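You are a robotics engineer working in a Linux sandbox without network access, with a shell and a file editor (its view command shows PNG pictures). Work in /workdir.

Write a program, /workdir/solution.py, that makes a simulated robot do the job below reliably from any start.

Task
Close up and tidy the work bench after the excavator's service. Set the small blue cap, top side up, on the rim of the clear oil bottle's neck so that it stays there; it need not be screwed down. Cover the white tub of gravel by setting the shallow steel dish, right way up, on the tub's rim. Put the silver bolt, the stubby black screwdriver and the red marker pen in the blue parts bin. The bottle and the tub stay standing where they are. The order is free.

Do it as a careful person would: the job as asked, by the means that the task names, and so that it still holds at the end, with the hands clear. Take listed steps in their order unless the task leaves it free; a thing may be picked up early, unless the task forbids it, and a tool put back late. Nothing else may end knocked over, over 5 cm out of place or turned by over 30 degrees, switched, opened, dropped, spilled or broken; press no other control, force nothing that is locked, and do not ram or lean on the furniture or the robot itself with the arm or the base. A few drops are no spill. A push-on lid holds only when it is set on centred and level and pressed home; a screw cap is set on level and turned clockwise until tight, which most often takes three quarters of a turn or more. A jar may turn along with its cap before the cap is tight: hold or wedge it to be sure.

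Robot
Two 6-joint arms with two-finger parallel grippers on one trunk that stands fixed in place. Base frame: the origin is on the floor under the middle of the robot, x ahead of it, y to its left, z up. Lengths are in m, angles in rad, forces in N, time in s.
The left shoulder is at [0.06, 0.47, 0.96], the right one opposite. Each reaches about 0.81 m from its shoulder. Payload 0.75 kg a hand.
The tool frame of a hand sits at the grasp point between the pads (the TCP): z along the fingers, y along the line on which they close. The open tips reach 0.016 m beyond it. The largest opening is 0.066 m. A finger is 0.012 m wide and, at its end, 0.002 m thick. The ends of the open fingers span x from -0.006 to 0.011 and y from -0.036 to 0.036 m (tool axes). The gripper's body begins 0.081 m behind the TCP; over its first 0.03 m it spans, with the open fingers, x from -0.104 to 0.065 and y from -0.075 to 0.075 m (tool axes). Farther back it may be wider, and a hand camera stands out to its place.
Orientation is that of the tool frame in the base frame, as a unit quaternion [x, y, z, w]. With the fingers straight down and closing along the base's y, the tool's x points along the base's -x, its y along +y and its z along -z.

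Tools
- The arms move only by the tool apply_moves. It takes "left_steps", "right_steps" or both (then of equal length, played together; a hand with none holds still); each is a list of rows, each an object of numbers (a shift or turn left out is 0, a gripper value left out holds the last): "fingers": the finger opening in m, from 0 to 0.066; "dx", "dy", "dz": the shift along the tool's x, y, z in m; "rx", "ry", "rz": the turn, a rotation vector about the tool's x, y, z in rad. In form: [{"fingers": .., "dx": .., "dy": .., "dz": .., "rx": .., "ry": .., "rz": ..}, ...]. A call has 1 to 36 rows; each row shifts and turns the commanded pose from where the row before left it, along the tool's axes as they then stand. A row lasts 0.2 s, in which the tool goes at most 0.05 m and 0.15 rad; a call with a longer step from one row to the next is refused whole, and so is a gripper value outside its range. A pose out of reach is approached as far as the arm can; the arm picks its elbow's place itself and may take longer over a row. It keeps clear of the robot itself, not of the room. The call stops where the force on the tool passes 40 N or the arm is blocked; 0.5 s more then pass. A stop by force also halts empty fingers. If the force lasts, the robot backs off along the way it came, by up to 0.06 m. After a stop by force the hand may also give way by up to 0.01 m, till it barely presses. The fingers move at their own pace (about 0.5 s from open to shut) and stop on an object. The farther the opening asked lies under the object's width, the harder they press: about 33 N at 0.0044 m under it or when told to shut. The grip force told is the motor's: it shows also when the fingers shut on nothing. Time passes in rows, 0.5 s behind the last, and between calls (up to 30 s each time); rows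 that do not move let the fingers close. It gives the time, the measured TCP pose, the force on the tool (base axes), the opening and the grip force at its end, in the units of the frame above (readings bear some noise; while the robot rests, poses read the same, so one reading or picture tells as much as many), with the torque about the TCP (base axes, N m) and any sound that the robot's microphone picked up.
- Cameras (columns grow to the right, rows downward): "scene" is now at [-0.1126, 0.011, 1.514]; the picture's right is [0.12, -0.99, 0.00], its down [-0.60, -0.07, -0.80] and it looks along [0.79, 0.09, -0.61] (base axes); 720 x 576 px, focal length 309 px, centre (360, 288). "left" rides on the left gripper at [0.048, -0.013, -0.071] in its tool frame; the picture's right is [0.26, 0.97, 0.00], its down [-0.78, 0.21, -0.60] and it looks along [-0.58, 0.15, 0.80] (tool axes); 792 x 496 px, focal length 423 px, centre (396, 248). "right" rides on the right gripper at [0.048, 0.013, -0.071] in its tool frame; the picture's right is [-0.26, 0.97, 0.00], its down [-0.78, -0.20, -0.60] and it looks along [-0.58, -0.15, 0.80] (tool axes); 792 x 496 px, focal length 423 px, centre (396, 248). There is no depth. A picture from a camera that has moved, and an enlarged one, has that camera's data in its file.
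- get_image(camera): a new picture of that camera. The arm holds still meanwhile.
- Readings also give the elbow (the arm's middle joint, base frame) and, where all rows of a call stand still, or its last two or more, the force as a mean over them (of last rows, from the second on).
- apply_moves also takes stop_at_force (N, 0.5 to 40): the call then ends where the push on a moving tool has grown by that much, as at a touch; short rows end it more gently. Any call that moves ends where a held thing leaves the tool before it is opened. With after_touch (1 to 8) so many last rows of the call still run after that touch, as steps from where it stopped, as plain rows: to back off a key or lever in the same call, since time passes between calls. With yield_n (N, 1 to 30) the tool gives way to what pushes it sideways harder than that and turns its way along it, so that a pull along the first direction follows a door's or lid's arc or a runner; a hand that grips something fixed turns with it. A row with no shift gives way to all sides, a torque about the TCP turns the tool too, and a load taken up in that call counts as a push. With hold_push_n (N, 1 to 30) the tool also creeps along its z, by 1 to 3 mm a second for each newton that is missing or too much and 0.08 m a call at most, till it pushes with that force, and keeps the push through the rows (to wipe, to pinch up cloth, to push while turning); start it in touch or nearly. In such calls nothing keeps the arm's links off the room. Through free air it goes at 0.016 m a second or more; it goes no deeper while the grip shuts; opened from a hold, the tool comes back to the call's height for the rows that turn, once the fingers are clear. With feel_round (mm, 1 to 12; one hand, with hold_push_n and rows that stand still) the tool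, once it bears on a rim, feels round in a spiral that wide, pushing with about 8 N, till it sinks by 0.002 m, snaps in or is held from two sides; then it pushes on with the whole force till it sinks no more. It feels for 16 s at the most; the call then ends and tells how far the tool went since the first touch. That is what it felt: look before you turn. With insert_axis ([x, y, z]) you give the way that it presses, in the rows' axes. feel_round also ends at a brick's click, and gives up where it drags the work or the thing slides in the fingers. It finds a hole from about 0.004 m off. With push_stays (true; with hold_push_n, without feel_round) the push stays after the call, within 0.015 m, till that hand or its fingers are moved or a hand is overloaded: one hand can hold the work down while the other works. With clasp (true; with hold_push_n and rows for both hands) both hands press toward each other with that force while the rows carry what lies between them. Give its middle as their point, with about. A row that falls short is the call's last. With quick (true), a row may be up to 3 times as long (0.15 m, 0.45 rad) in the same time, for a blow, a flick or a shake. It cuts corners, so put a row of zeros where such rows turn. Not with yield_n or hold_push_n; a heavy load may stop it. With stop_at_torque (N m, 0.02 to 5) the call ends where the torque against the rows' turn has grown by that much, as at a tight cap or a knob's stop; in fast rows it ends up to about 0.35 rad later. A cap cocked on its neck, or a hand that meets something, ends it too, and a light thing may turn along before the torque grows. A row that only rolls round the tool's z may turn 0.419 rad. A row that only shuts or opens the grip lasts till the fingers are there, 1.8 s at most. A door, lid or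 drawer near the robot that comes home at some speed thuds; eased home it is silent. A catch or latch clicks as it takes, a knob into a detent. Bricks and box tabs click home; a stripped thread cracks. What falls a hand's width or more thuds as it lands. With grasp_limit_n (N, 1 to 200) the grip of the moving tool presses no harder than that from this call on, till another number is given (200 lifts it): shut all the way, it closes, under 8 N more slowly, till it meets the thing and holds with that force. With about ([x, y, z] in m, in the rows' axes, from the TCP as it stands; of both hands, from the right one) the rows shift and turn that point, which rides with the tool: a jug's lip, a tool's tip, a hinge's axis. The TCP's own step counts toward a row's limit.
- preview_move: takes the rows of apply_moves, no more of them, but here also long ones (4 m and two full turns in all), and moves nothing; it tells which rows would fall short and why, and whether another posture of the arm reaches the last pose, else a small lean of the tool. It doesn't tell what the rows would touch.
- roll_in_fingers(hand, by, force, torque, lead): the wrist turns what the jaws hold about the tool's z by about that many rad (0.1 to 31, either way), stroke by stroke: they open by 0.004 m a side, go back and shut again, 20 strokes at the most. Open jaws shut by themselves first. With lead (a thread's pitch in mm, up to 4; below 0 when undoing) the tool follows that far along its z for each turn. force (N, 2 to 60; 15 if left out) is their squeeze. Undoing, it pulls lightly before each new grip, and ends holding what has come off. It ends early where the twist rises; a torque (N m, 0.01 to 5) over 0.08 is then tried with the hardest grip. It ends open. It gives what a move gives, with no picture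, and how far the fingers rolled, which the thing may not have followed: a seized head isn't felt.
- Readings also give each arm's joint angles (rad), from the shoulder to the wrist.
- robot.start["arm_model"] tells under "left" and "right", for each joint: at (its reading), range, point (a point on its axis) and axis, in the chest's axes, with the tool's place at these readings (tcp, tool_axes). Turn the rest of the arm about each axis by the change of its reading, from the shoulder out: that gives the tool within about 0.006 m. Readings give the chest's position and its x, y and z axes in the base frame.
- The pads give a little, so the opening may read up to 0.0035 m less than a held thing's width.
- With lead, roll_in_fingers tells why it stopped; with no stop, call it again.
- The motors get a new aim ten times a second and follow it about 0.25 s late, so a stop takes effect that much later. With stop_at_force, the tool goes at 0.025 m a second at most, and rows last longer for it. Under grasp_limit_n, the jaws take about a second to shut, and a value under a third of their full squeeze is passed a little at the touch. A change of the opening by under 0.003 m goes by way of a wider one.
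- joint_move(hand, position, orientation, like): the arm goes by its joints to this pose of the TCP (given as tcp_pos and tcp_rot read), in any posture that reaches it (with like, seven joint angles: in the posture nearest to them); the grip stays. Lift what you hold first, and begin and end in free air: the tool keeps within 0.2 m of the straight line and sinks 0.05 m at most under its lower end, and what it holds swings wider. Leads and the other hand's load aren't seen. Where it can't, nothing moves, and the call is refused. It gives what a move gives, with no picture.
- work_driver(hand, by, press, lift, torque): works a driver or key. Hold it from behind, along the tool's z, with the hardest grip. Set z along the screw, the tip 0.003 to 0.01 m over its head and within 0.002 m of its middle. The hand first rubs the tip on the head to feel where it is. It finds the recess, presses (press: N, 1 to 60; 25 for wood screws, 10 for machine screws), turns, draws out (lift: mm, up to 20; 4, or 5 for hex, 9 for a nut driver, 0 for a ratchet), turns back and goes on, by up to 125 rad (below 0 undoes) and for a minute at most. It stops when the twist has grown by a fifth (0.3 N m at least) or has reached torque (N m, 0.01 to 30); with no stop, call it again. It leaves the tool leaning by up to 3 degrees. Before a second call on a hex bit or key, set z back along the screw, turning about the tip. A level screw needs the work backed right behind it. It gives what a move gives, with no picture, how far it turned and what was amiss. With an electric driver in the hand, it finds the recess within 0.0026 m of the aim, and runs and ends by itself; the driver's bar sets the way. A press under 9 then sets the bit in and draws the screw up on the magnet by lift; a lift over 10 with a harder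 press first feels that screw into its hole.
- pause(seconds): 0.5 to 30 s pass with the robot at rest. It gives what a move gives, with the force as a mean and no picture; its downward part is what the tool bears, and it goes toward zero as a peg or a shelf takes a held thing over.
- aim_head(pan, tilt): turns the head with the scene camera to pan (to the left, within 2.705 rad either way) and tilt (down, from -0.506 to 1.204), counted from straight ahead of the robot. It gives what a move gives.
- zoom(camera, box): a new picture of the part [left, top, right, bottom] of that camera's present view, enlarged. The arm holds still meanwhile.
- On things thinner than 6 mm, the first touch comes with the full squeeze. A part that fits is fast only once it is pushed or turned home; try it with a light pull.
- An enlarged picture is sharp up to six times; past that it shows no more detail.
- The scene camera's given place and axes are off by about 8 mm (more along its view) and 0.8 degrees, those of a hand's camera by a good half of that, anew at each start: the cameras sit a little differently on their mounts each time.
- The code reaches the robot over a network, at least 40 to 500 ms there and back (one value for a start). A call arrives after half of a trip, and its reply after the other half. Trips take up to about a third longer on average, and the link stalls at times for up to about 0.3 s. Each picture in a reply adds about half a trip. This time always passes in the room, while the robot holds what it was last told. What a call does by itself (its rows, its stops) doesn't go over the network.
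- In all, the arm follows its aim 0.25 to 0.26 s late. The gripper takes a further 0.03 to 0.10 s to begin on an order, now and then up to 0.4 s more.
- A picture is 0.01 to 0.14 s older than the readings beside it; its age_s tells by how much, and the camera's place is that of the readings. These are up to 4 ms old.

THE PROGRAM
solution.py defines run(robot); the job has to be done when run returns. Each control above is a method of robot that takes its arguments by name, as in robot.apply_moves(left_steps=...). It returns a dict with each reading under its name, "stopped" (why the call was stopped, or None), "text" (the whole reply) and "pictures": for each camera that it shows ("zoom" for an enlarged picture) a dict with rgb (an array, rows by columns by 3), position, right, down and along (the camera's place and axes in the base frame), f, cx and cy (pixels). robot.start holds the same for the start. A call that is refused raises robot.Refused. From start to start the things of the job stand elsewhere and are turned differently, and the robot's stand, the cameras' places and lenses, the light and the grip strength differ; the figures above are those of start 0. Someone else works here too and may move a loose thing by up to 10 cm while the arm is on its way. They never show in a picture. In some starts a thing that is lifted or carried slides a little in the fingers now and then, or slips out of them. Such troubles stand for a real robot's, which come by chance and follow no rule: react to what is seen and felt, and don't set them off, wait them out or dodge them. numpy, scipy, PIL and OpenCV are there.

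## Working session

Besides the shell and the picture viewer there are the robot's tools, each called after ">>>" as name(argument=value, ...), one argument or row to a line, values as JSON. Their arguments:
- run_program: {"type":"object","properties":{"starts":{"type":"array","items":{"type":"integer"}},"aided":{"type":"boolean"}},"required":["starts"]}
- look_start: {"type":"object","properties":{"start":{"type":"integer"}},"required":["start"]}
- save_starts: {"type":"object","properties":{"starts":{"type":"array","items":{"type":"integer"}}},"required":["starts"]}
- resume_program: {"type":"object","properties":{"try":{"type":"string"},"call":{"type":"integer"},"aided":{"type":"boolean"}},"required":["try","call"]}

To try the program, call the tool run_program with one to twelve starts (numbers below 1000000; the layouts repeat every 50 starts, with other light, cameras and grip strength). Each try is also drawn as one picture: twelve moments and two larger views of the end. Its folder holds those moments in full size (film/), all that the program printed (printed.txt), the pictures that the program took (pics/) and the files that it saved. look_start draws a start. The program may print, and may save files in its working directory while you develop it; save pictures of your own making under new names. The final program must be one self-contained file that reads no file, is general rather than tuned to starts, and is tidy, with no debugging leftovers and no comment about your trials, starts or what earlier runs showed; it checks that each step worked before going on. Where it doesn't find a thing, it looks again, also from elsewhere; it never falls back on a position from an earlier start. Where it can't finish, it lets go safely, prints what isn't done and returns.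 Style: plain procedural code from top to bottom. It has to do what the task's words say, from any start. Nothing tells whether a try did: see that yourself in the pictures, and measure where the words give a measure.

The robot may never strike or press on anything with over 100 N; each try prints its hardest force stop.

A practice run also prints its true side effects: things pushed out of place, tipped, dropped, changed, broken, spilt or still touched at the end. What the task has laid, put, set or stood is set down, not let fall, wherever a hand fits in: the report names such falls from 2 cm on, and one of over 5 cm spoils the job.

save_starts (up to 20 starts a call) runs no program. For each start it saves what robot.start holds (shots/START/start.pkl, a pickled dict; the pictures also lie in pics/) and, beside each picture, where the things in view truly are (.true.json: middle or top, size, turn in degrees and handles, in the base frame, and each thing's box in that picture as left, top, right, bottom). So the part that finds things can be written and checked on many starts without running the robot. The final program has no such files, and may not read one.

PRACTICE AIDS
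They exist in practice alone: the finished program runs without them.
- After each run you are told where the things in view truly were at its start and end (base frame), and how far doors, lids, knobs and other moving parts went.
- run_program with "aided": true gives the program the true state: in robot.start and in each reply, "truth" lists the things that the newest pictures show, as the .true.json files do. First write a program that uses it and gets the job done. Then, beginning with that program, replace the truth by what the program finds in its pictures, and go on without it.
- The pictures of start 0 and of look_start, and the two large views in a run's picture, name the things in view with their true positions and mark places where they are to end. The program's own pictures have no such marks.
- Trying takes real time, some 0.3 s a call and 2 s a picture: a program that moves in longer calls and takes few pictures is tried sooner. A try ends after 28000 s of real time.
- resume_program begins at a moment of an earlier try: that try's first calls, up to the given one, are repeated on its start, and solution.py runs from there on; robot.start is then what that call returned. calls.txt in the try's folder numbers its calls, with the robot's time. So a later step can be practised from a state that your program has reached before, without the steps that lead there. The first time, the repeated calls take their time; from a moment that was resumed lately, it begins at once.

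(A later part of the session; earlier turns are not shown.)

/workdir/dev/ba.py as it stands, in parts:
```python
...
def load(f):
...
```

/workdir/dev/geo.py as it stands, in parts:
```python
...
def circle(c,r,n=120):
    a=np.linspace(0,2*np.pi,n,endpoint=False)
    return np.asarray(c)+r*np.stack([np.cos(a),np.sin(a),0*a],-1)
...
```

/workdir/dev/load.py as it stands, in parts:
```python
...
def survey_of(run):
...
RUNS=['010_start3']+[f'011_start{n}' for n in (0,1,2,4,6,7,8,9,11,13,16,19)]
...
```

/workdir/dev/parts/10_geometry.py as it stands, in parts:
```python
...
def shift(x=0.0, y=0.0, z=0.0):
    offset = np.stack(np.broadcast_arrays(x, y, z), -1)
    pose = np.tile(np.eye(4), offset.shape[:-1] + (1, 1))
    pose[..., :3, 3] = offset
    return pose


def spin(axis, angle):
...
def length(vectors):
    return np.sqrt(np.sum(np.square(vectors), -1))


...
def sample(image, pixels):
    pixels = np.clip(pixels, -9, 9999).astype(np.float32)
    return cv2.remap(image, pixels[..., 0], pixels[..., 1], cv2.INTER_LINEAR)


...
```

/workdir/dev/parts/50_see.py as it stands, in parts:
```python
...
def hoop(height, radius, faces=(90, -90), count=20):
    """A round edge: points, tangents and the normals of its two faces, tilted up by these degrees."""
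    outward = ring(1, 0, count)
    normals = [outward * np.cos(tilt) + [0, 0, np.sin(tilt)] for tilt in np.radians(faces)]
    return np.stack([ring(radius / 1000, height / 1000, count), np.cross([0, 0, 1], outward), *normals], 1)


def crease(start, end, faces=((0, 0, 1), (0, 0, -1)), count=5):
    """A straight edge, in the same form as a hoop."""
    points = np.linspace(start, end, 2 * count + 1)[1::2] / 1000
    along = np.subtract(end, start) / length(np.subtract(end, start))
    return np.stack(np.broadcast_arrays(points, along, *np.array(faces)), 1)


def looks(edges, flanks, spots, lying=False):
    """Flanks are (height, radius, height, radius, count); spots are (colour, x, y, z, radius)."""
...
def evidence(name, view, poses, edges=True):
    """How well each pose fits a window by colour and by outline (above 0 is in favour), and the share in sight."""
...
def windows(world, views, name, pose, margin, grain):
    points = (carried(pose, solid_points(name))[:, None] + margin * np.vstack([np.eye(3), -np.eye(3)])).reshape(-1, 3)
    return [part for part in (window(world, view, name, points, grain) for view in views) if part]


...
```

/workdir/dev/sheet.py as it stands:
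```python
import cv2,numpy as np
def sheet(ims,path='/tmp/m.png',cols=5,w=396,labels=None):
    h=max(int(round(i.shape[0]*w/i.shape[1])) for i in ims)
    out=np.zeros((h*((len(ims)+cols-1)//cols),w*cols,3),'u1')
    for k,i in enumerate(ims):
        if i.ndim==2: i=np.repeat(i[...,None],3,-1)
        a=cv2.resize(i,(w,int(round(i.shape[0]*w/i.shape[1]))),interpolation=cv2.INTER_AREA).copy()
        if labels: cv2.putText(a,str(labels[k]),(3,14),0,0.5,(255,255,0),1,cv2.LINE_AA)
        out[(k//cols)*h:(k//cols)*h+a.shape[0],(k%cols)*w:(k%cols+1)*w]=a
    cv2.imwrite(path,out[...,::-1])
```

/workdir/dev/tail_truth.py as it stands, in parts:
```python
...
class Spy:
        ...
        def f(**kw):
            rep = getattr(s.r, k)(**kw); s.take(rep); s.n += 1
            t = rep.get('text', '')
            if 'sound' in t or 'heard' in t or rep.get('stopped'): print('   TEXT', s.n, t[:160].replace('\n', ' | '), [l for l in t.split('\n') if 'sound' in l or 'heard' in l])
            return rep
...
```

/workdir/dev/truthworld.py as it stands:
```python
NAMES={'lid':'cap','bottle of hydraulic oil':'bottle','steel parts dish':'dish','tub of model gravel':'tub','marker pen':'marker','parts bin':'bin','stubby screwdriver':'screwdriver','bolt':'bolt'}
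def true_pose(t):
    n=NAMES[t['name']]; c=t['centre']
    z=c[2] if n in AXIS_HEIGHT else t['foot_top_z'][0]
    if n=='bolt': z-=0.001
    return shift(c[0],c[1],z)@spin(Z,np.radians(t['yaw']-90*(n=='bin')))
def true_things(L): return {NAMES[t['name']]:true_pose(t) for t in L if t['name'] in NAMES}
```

View /tmp/m.png

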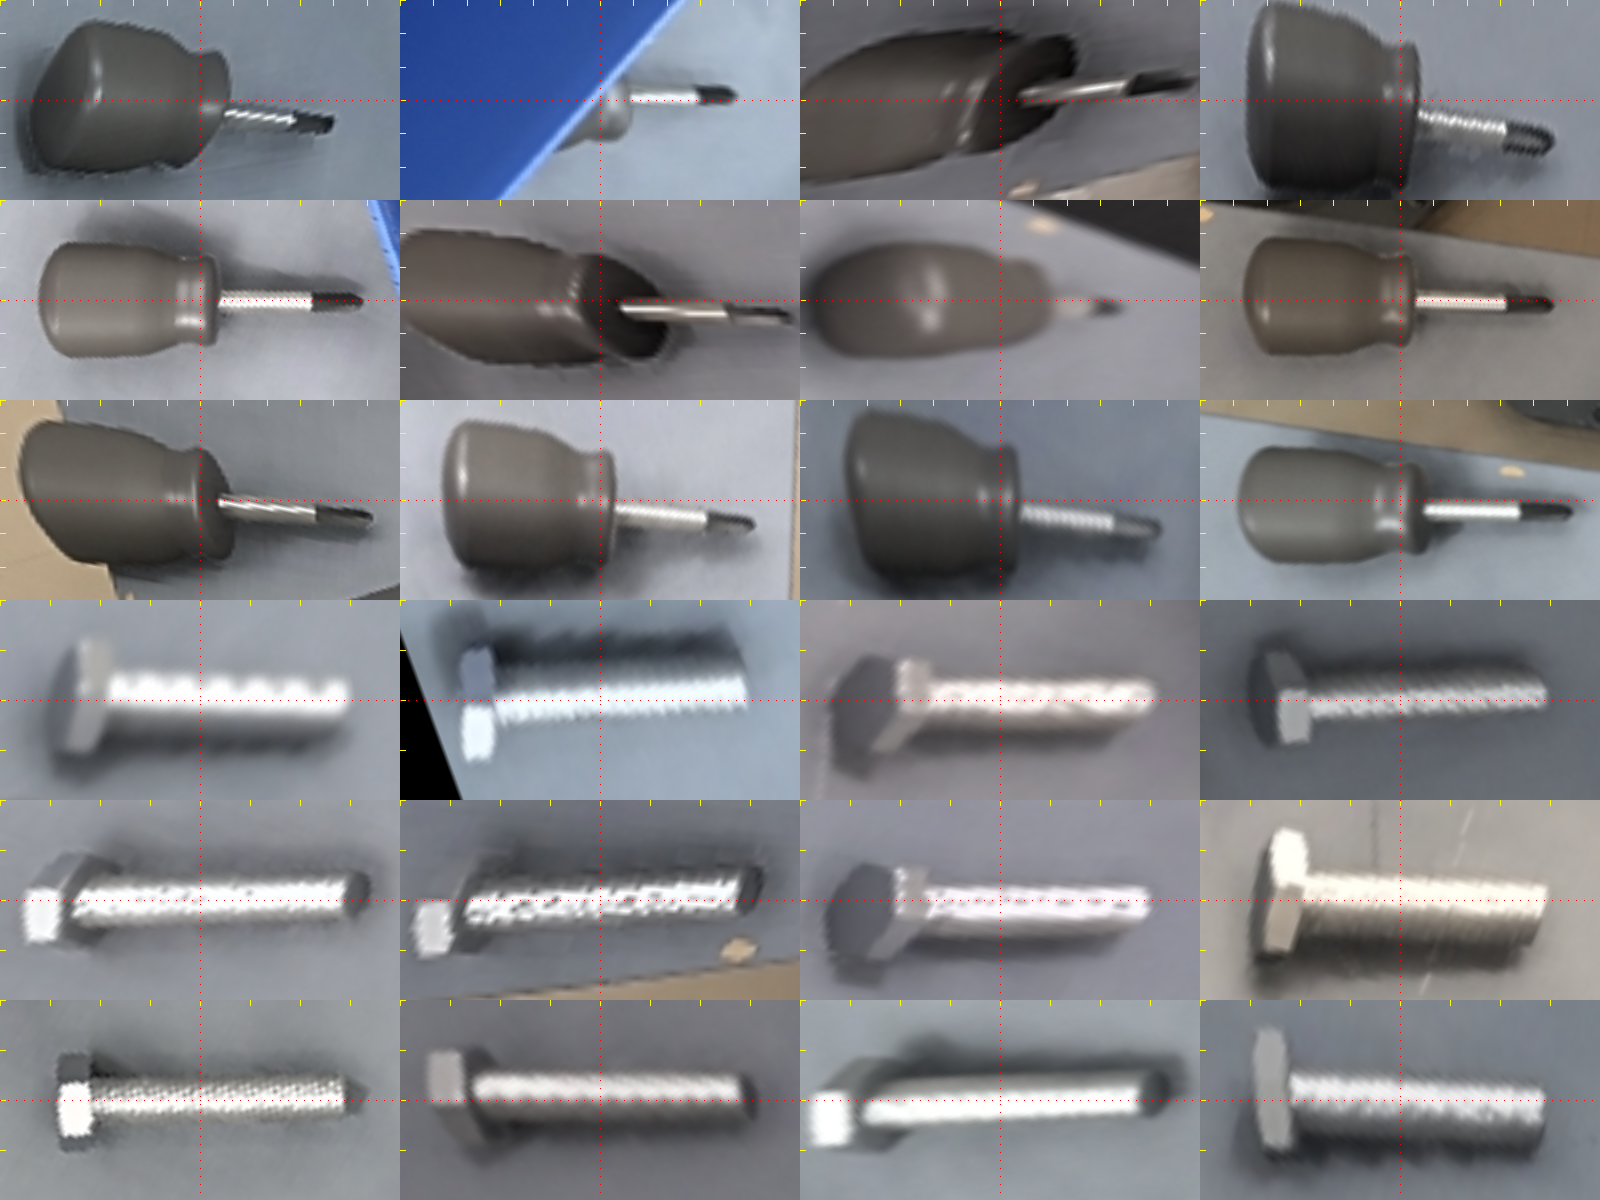

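```bash
cd /workdir/dev; cat > cache1.py <<'E'
exec(open('/workdir/dev/load.py').read())
A=pickle.load(open('/workdir/dev/aligned.pkl','rb'))
C={n:[] for n in LOOKS}
for r in RUNS:
    w,V=survey_of(r); w.things=A[r]
    for n,p in A[r].items():
        got=[]
        for i,v in enumerate(V):
            P=windows(w,[v],n,p,.008,.0015 if n=='bin' else .001)
            if not P: continue
            P=P[0]; sh=evidence(n,P,p[None])[1][0]
            if sh>0.6 and length(v.pose[:3,3]-p[:3,3])<(0.55 if i else 2):
                got.append(SimpleNamespace(run=r,i=i,pose=P.pose,f=P.f,centre=P.centre,rgb=P.rgb,depth=P.depth,maps=P.maps,colour=P.colour,true=p))
        C[n]+=got[:4]
for n in C: pickle.dump(C[n],open(f'/tmp/win_{n}.pkl','wb')); print(n,len(C[n]))
E
python cache1.py; cat > fit4.py <<'E'
exec(open('/workdir/dev/load.py').read())
SP=[(GREY,0,0,0,0)]
def driver(p): return looks([hoop(p['bx'],p['br'],BOTTOM,14),hoop(p['cx'],p['cr'],TOP,14),hoop(p['tx'],p['sr'],(0,0),4)],
   [(-40,p['r0'],-22,p['r1'],5),(-17,p['r2'],-8,p['r3'],3),(9,p['sr'],30,p['sr'],5),(36,p['tr'],43,p['tr2'],2)],SP,True)
def bolt(p): return looks([hoop(p['h0'],p['hr'],BOTTOM,12),hoop(p['h1'],p['hr'],TOP,12),hoop(p['e'],p['er'],TOP,8)],[(-16,p['r'],25,p['r'],9)],SP,True)
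def marker(p): return looks([hoop(p['a'],p['ar'],BOTTOM,10),hoop(p['b'],p['r'],(0,0),10),hoop(p['c'],p['cr'],(0,0),10),hoop(p['d'],p['dr'],TOP,10)],[(-56,p['r'],14,p['r'],9),(26,p['cr'],62,p['cr2'],5)],SP,True)
def dish(p): return looks([hoop(p['h'],p['r'],count=48),hoop(p['h1'],p['r1'],(155,155),20),hoop(p['h2'],p['r2'],BOTTOM,12)],[],SP)
def tub(p): return looks([hoop(p['h'],p['r'],count=40),hoop(0,p['r0'],BOTTOM,24)],[(10,p['r1'],75,p['r2'],5)],SP)
def cap(p): return looks([hoop(p['h'],p['r'],TOP,28),hoop(0,p['r0'],BOTTOM,28)],[(4,p['r1'],12,p['r1'],2)],SP)
def bottle(p): return looks([hoop(p['h'],p['r'],count=24),hoop(p['h1'],p['r1'],count=8),hoop(p['h0'],p['r0'],BOTTOM,12)],[(15,p['r2'],110,p['r2'],6),(140,p['r3'],160,p['r4'],3)],SP)
def bin_(p):
    a,b,a0,b0,top=p['a'],p['b'],p['a0'],p['b0'],p['top']; down=(0,0,-1)
    edges=[crease((-a,-b,top),(-a,b,top),count=8),crease((p['lx'],-55,p['lz']),(p['lx'],55,p['lz']))]
    for side in (1,-1):
        edges+=[crease((-a,side*b,top),(p['af'],side*b,top),count=14),crease((-a0,side*b0,0),(a0,side*b0,0),(down,(0,side,0)),8),crease((side*a0,-b0,0),(side*a0,b0,0),(down,(side,0,0)))]
        edges+=[crease((-a0,side*b0,0),(-a,side*b,top),((-1,0,0),(0,side,0))),crease((p['f0'],side*b0,0),(p['af'],side*b,top),((1,0,0),(0,side,0)))]
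    return looks(edges,[],SP)
M={'screwdriver':(driver,dict(bx=-44,br=15,cx=3,cr=13,tx=33,sr=2.8,r0=17,r1=17,r2=16,r3=13,tr=2.6,tr2=2,dz=0,tilt=5)),
 'bolt':(bolt,dict(h0=-29,h1=-22.5,hr=9,e=28.5,er=4.3,r=4.5,dz=-1,tilt=4)),
 'marker':(marker,dict(a=-67.5,ar=7.5,b=-60,r=8.5,c=19.5,cr=9,cr2=9,d=67.5,dr=8,dz=0,tilt=0)),
 'dish':(dish,dict(h=42,r=74.7,h1=12,r1=60,h2=10,r2=65)),
 'tub':(tub,dict(h=85,r=58.25,r0=50,r1=51,r2=57)),'cap':(cap,dict(h=16,r=16.6,r0=17,r1=17)),
 'bottle':(bottle,dict(h=171.8,r=17.1,h1=188,r1=14,h0=2,r0=33,r2=34,r3=30,r4=20)),
 'bin':(bin_,dict(a=116.5,af=116.5,b=74,a0=111,f0=111,b0=67.5,top=125,lx=111,lz=70))}
for n in sys.argv[1:]:
    W=pickle.load(open(f'/tmp/win_{n}.pkl','rb')); f,p=M[n]
    def obj(p):
        LOOKS[n]=f(p); R=shift(z=p.get('dz',0)/1000)@spin(Y,np.radians(p.get('tilt',0)))
        return np.mean([evidence(n,v,(v.true@R)[None])[2][0] for v in W])
    best=b0=obj(p)
    for steps in ((-6,-4,-2,2,4,6) if n in('bin','dish','bottle') else (-2,-1,1,2),(-1.2,-.6,.6,1.2),(-.6,-.3,.3,.6),(-.3,.3)):
        for k in p:
            for q in [dict(p,**{k:p[k]+s}) for s in steps]:
                o=obj(q)
                if o>best: best,p=o,q
    print(n,'%.3f -> %.3f'%(b0,best),{k:round(v,1) for k,v in p.items()},flush=True)
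    obj(p); ims=[]
    for v in W[::len(W)//6][:6]:
        R=shift(z=p.get('dz',0)/1000)@spin(Y,np.radians(p.get('tilt',0))); evidence(n,v,(v.true@R)[None]); px,_,fit,vis=DEBUG[:4]
        k=260/max(v.rgb.shape[:2]); im=np.zeros((260,260,3),'u1'); b=cv2.resize(v.rgb,None,fx=k,fy=k,interpolation=cv2.INTER_CUBIC)[:260,:260]; im[:b.shape[0],:b.shape[1]]=b
        for q,ff,ok in zip((px[0]+.5)*k-.5,fit[0],vis[0]):
            if ok: cv2.circle(im,tuple(map(int,np.round(q*16))),20,(0,255,0) if ff>0.5 else (255,255,0) if ff>0.25 else (255,0,0),-1,cv2.LINE_AA,4)
        ims.append(im)
    np.save(f'/tmp/ov_{n}.npy',np.array(ims))
E
(python fit4.py screwdriver bolt marker cap & python fit4.py dish tub bottle bin; wait); python - <<'E'
import numpy as np,sys
sys.path.insert(0,'/workdir/dev')
from sheet import sheet
sheet([i for n in ('screwdriver','bolt','dish','bottle','bin') for i in np.load(f'/tmp/ov_{n}.npy')],cols=6,w=260)
E
```

```text
bin 41
tub 50
dish 39
bottle 48
cap 46
marker 43
screwdriver 45
bolt 43
dish 0.107 -> 0.215 {'h': 41.4, 'r': 75.0, 'h1': 14.2, 'r1': 62.3, 'h2': 4.9, 'r2': 65.6}
screwdriver 0.051 -> 0.172 {'bx': -43.2, 'br': 15, 'cx': 3.1, 'cr': 12.9, 'tx': 32.4, 'sr': 1.5, 'r0': 17.6, 'r1': 17.5, 'r2': 16.5, 'r3': 14.2, 'tr': 2.2, 'tr2': 1.6, 'dz': -3.1, 'tilt': 6.4}
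bolt 0.098 -> 0.178 {'h0': -28.3, 'h1': -21.8, 'hr': 8.4, 'e': 29.1, 'er': 4.0, 'r': 3.2, 'dz': -0.7, 'tilt': 3.7}
tub 0.339 -> 0.344 {'h': 85, 'r': 58.5, 'r0': 49.7, 'r1': 51.3, 'r2': 57}
marker 0.311 -> 0.333 {'a': -67.5, 'ar': 7.8, 'b': -59.7, 'r': 8.5, 'c': 18.8, 'cr': 8.7, 'cr2': 9.3, 'd': 67.8, 'dr': 6.7, 'dz': 0, 'tilt': 0}
bottle 0.158 -> 0.191 {'h': 171.5, 'r': 17.1, 'h1': 188, 'r1': 14, 'h0': 5.1, 'r0': 33, 'r2': 32.5, 'r3': 28, 'r4': 18}
cap 0.373 -> 0.412 {'h': 15.6, 'r': 16.6, 'r0': 16.3, 'r1': 17.3}
bin 0.174 -> 0.254 {'a': 115.9, 'af': 114.8, 'b': 72.3, 'a0': 112.1, 'f0': 112.9, 'b0': 70.7, 'top': 125, 'lx': 110.7, 'lz': 63.4}
```

View /tmp/m.png

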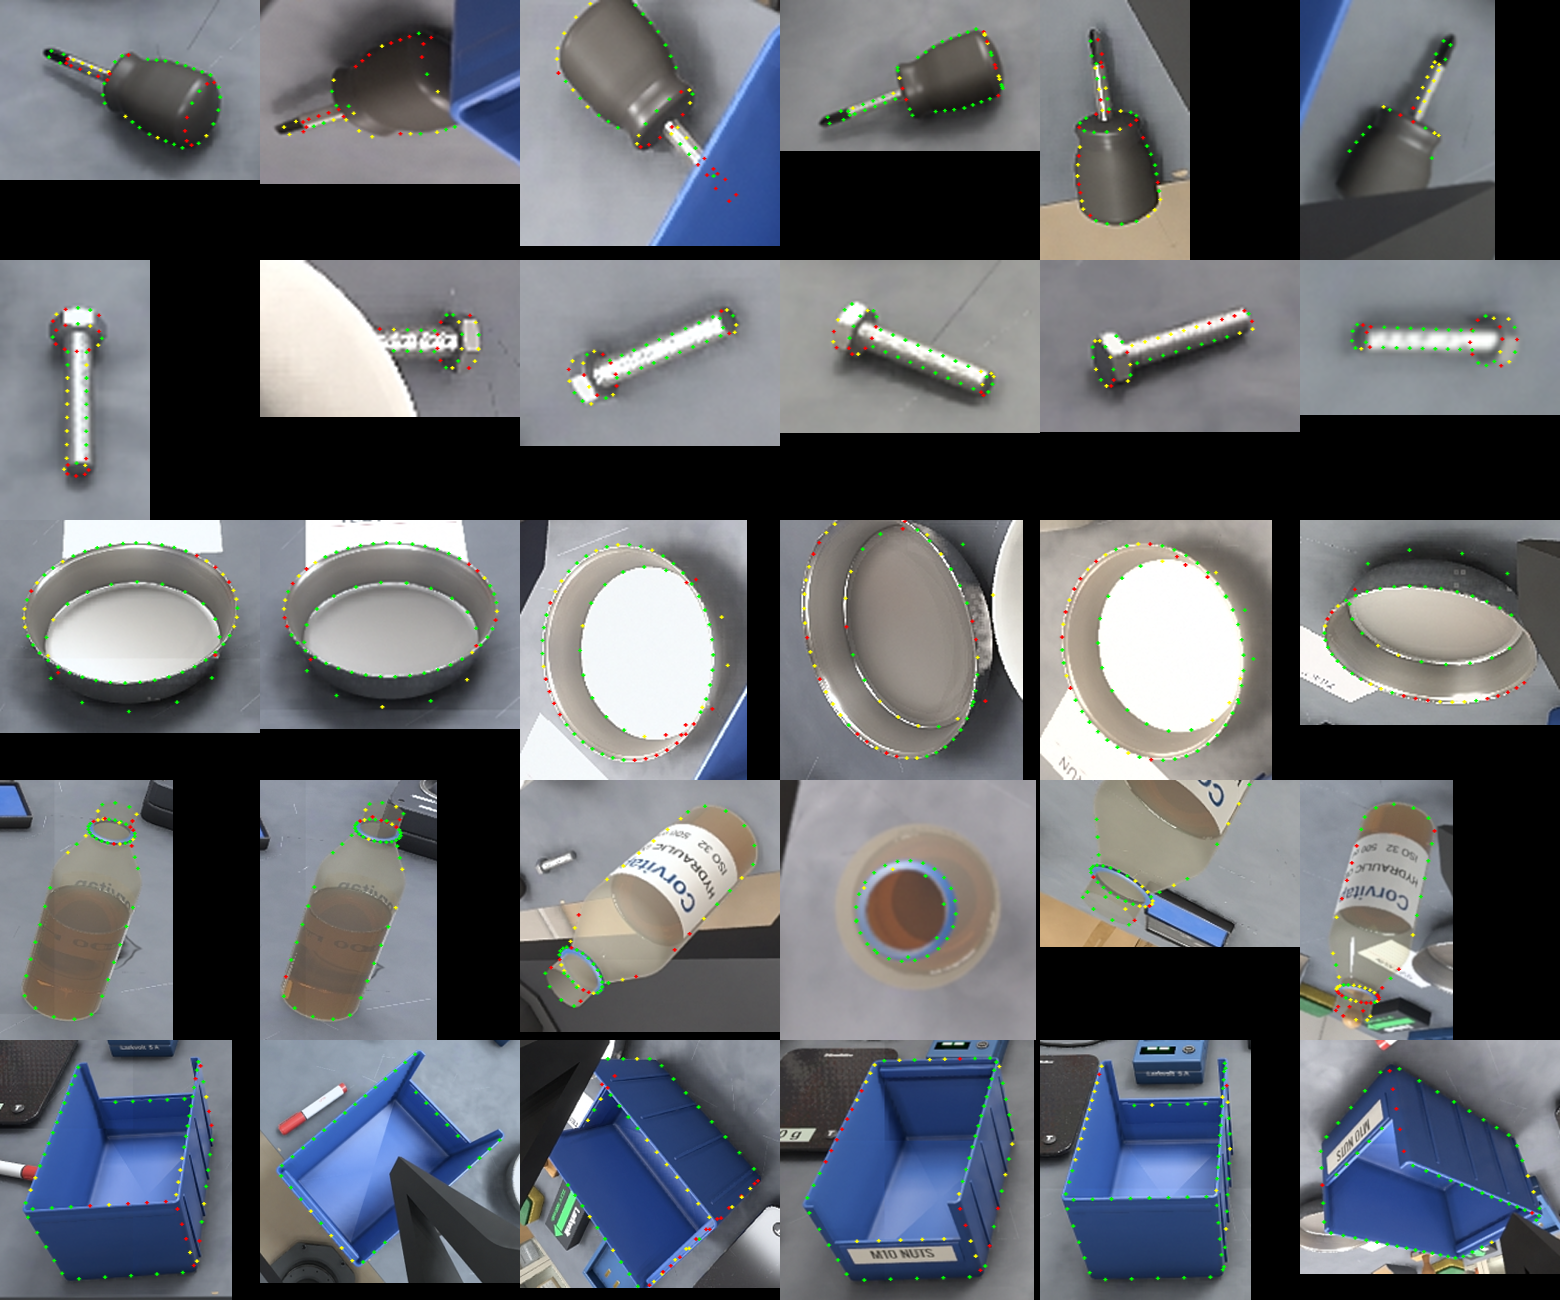

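```bash
cd /workdir/dev; cat > fit5.py <<'E'
exec(open('/workdir/dev/load.py').read())
np.set_printoptions(precision=2)
REST={'screwdriver':shift(z=-.0031)@spin(Y,.11),'bolt':shift(z=-.0007)@spin(Y,.065)}
S={'screwdriver':[(0,0,-35,15),(0,0,-20,15),(0,0,15,0),(0,0,26,0),(0,0,40,0)],'bolt':[(0,0,-10,0),(0,0,15,0),(0,0,-25,0),(7,12,5,0),(7,-12,5,0)],
'marker':[(0,0,-64,8),(0,0,40,8),(0,0,-45,8),(0,0,0,8)],'cap':[(0,0,16,0),(0,0,6,16)],'tub':[(0,0,25,52),(0,0,60,55),(0,0,80,-55),(0,0,85,0)],
'dish':[(0,0,14,-30),(0,0,30,-70),(0,0,25,70),(0,0,42,0)],'bottle':[(0,0,171.5,16),(0,0,171.5,-16),(0,0,15,32),(0,0,60,32),(0,0,100,0),(0,0,135,0),(0,0,155,0)],'bin':[(-95,62,100,0),(30,-55,25,0),(0,0,10,0)]}
for n,sp in S.items():
    W=pickle.load(open(f'/tmp/win_{n}.pkl','rb')); LOOKS[n].spots=np.float32(sp)/1000; LOOKS[n].colours=np.full(len(sp),2); R=[]
    for v in W:
        evidence(n,v,(v.true@REST.get(n,np.eye(4)))[None],False); px,_,vis=DEBUG[5:]
        c=sample(v.colour,px)[0]; l=v.colour.mean(-1); hp=sample(l-cv2.GaussianBlur(l,(0,0),4),px)[0]
        r=np.c_[c.mean(1),c[:,2]-c[:,0],c[:,0]-c[:,1],hp]; r[~vis[0]]=np.nan; R.append(r)
    R=np.nanpercentile(R,[5,25,75,95],axis=0)
    for k,s in enumerate(sp): print(f'{n:11s}{str(s):20s} L',R[:,k,0],'b-r',R[:,k,1],'r-g',R[:,k,2],'hp',R[:,k,3])
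E
python fit5.py
```

```text
screwdriver(0, 0, -35, 15)      L [-0.62 -0.5  -0.32 -0.27] b-r [-0.15 -0.14 -0.11 -0.04] r-g [0.02 0.04 0.06 0.06] hp [-0.02 -0.    0.04  0.07]
screwdriver(0, 0, -20, 15)      L [-0.6  -0.49 -0.34 -0.24] b-r [-0.15 -0.14 -0.1  -0.05] r-g [0.01 0.04 0.06 0.06] hp [-0.    0.02  0.07  0.09]
screwdriver(0, 0, 15, 0)        L [-0.34  0.01  0.29  0.54] b-r [-0.13 -0.09 -0.04  0.01] r-g [-0.02  0.02  0.04  0.06] hp [-0.07  0.1   0.39  0.67]
screwdriver(0, 0, 26, 0)        L [-0.25  0.03  0.27  0.44] b-r [-0.11 -0.09 -0.05  0.02] r-g [-0.02  0.02  0.04  0.04] hp [-0.07  0.14  0.37  0.5 ]
screwdriver(0, 0, 40, 0)        L [-1.49 -1.21 -0.79 -0.37] b-r [-0.09 -0.06 -0.    0.06] r-g [-0.03  0.01  0.04  0.04] hp [-0.79 -0.69 -0.42 -0.13]
bolt       (0, 0, -10, 0)       L [0.14 0.28 0.45 0.59] b-r [-0.09 -0.06 -0.03  0.02] r-g [-0.02  0.    0.02  0.04] hp [0.16 0.28 0.38 0.45]
bolt       (0, 0, 15, 0)        L [0.1  0.25 0.44 0.56] b-r [-0.1  -0.06 -0.03  0.02] r-g [-0.02  0.01  0.03  0.04] hp [0.12 0.24 0.37 0.44]
bolt       (0, 0, -25, 0)       L [-0.53 -0.26  0.12  0.47] b-r [-0.07 -0.05 -0.    0.06] r-g [-0.04 -0.    0.02  0.03] hp [-0.22 -0.13  0.16  0.39]
bolt       (7, 12, 5, 0)        L [-0.22 -0.13 -0.01  0.2 ] b-r [-0.03 -0.01  0.02  0.06] r-g [-0.02 -0.01  0.    0.01] hp [-0.13 -0.05  0.04  0.1 ]
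bolt       (7, -12, 5, 0)       L [-0.2  -0.12 -0.04  0.08] b-r [-0.01  0.    0.03  0.04] r-g [-0.02 -0.01 -0.    0.  ] hp [-0.11 -0.04  0.07  0.13]
marker     (0, 0, -64, 8)       L [-0.39 -0.26  0.06  0.24] b-r [-1.02 -0.98 -0.55 -0.33] r-g [0.29 0.52 0.89 0.92] hp [-0.17 -0.07  0.12  0.27]
marker     (0, 0, 40, 8)        L [-0.45 -0.22  0.11  0.28] b-r [-1.09 -1.   -0.62 -0.5 ] r-g [0.46 0.56 0.93 1.01] hp [-0.03  0.03  0.2   0.29]
marker     (0, 0, -45, 8)       L [0.33 0.41 0.53 0.65] b-r [-0.1  -0.08 -0.04  0.02] r-g [-0.02  0.01  0.03  0.04] hp [0.01 0.03 0.06 0.09]
marker     (0, 0, 0, 8)         L [0.33 0.42 0.54 0.64] b-r [-0.1  -0.08 -0.04  0.01] r-g [-0.02  0.01  0.03  0.04] hp [0.01 0.02 0.07 0.1 ]
cap        (0, 0, 16, 0)        L [-0.11 -0.05  0.08  0.17] b-r [0.31 0.47 0.66 0.74] r-g [-0.39 -0.33 -0.22 -0.13] hp [-0. -0.  0.  0.]
cap        (0, 0, 6, 16)        L [-1.43 -1.35 -1.21 -0.84] b-r [0.6  0.72 0.93 0.98] r-g [-0.55 -0.51 -0.36 -0.27] hp [-0.49 -0.38 -0.19 -0.11]
tub        (0, 0, 25, 52)       L [-0.24 -0.15 -0.03  0.13] b-r [-0.14 -0.12 -0.08 -0.06] r-g [0.02 0.03 0.04 0.05] hp [-0.    0.01  0.02  0.11]
tub        (0, 0, 60, 55)       L [-0.08 -0.01  0.1   0.25] b-r [-0.13 -0.12 -0.09 -0.06] r-g [0.02 0.03 0.04 0.05] hp [-0.   -0.    0.    0.04]
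tub        (0, 0, 80, -55)      L [0.21 0.29 0.45 0.6 ] b-r [-0.13 -0.13 -0.06 -0.01] r-g [-0.02  0.02  0.04  0.04] hp [-0.01  0.    0.04  0.07]
tub        (0, 0, 85, 0)        L [-0.49 -0.02  0.2   0.43] b-r [-0.15 -0.13 -0.11 -0.07] r-g [0.02 0.03 0.04 0.05] hp [-0.12 -0.01  0.02  0.15]
dish       (0, 0, 14, -30)      L [-0.09  0.09  0.31  0.42] b-r [-0.16 -0.13 -0.07  0.01] r-g [-0.02  0.03  0.05  0.07] hp [-0.01  0.    0.01  0.05]
dish       (0, 0, 30, -70)      L [-0.16 -0.12 -0.05  0.03] b-r [-0.17 -0.15 -0.11 -0.1 ] r-g [0.03 0.05 0.06 0.07] hp [-0.02 -0.01  0.    0.02]
dish       (0, 0, 25, 70)       L [-0.97 -0.9  -0.5  -0.05] b-r [-0.11 -0.05  0.    0.52] r-g [-0.19 -0.    0.02  0.04] hp [-0.13 -0.06  0.05  0.13]
dish       (0, 0, 42, 0)        L [-0.13  0.04  0.3   0.42] b-r [-0.16 -0.12 -0.08  0.01] r-g [-0.02  0.03  0.05  0.07] hp [-0.05  0.    0.02  0.03]
bottle     (0, 0, 171.5, 16)    L [-0.32 -0.21 -0.08  0.19] b-r [0.06 0.2  0.46 0.59] r-g [-0.29 -0.22 -0.08 -0.02] hp [-0.2  -0.15  0.04  0.23]
bottle     (0, 0, 171.5, -16)   L [-0.33 -0.25 -0.06  0.06] b-r [-0.15 -0.08  0.18  0.27] r-g [-0.13 -0.09  0.02  0.04] hp [-0.21 -0.09  0.03  0.07]
bottle     (0, 0, 15, 32)       L [-0.39 -0.36 -0.18  0.04] b-r [-0.54 -0.51 -0.26 -0.12] r-g [0.04 0.09 0.23 0.24] hp [-0.07 -0.02 -0.    0.09]
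bottle     (0, 0, 60, 32)       L [-0.42 -0.38  0.14  0.22] b-r [-0.47 -0.42 -0.11 -0.06] r-g [0.01 0.04 0.21 0.23] hp [-0.03 -0.    0.04  0.08]
bottle     (0, 0, 100, 0)       L [-0.4  -0.34 -0.19 -0.11] b-r [-0.34 -0.32 -0.25 -0.2 ] r-g [0.08 0.11 0.14 0.16] hp [-0.06 -0.01  0.    0.01]
bottle     (0, 0, 135, 0)       L [-0.24 -0.11  0.06  0.26] b-r [-0.29 -0.2  -0.14  0.15] r-g [-0.05  0.04  0.06  0.11] hp [-0.05 -0.    0.01  0.15]
bottle     (0, 0, 155, 0)       L [-0.6  -0.14  0.04  0.44] b-r [-0.52 -0.2  -0.1   0.32] r-g [-0.16  0.03  0.06  0.25] hp [-0.14 -0.02  0.02  0.15]
bin        (-95, 62, 100, 0)    L [-1.06 -0.78 -0.33 -0.11] b-r [0.4  0.72 0.96 1.02] r-g [-0.44 -0.4  -0.28 -0.12] hp [-0.14 -0.08  0.07  0.25]
bin        (30, -55, 25, 0)     L [-0.92 -0.71 -0.05  0.17] b-r [0.37 0.54 0.74 1.08] r-g [-0.44 -0.3  -0.17 -0.11] hp [-0.14 -0.01  0.07  0.16]
bin        (0, 0, 10, 0)        L [-0.84 -0.1   0.15  0.54] b-r [0.25 0.46 0.67 0.82] r-g [-0.34 -0.26 -0.16 -0.1 ] hp [-0.05  0.    0.01  0.07]
```

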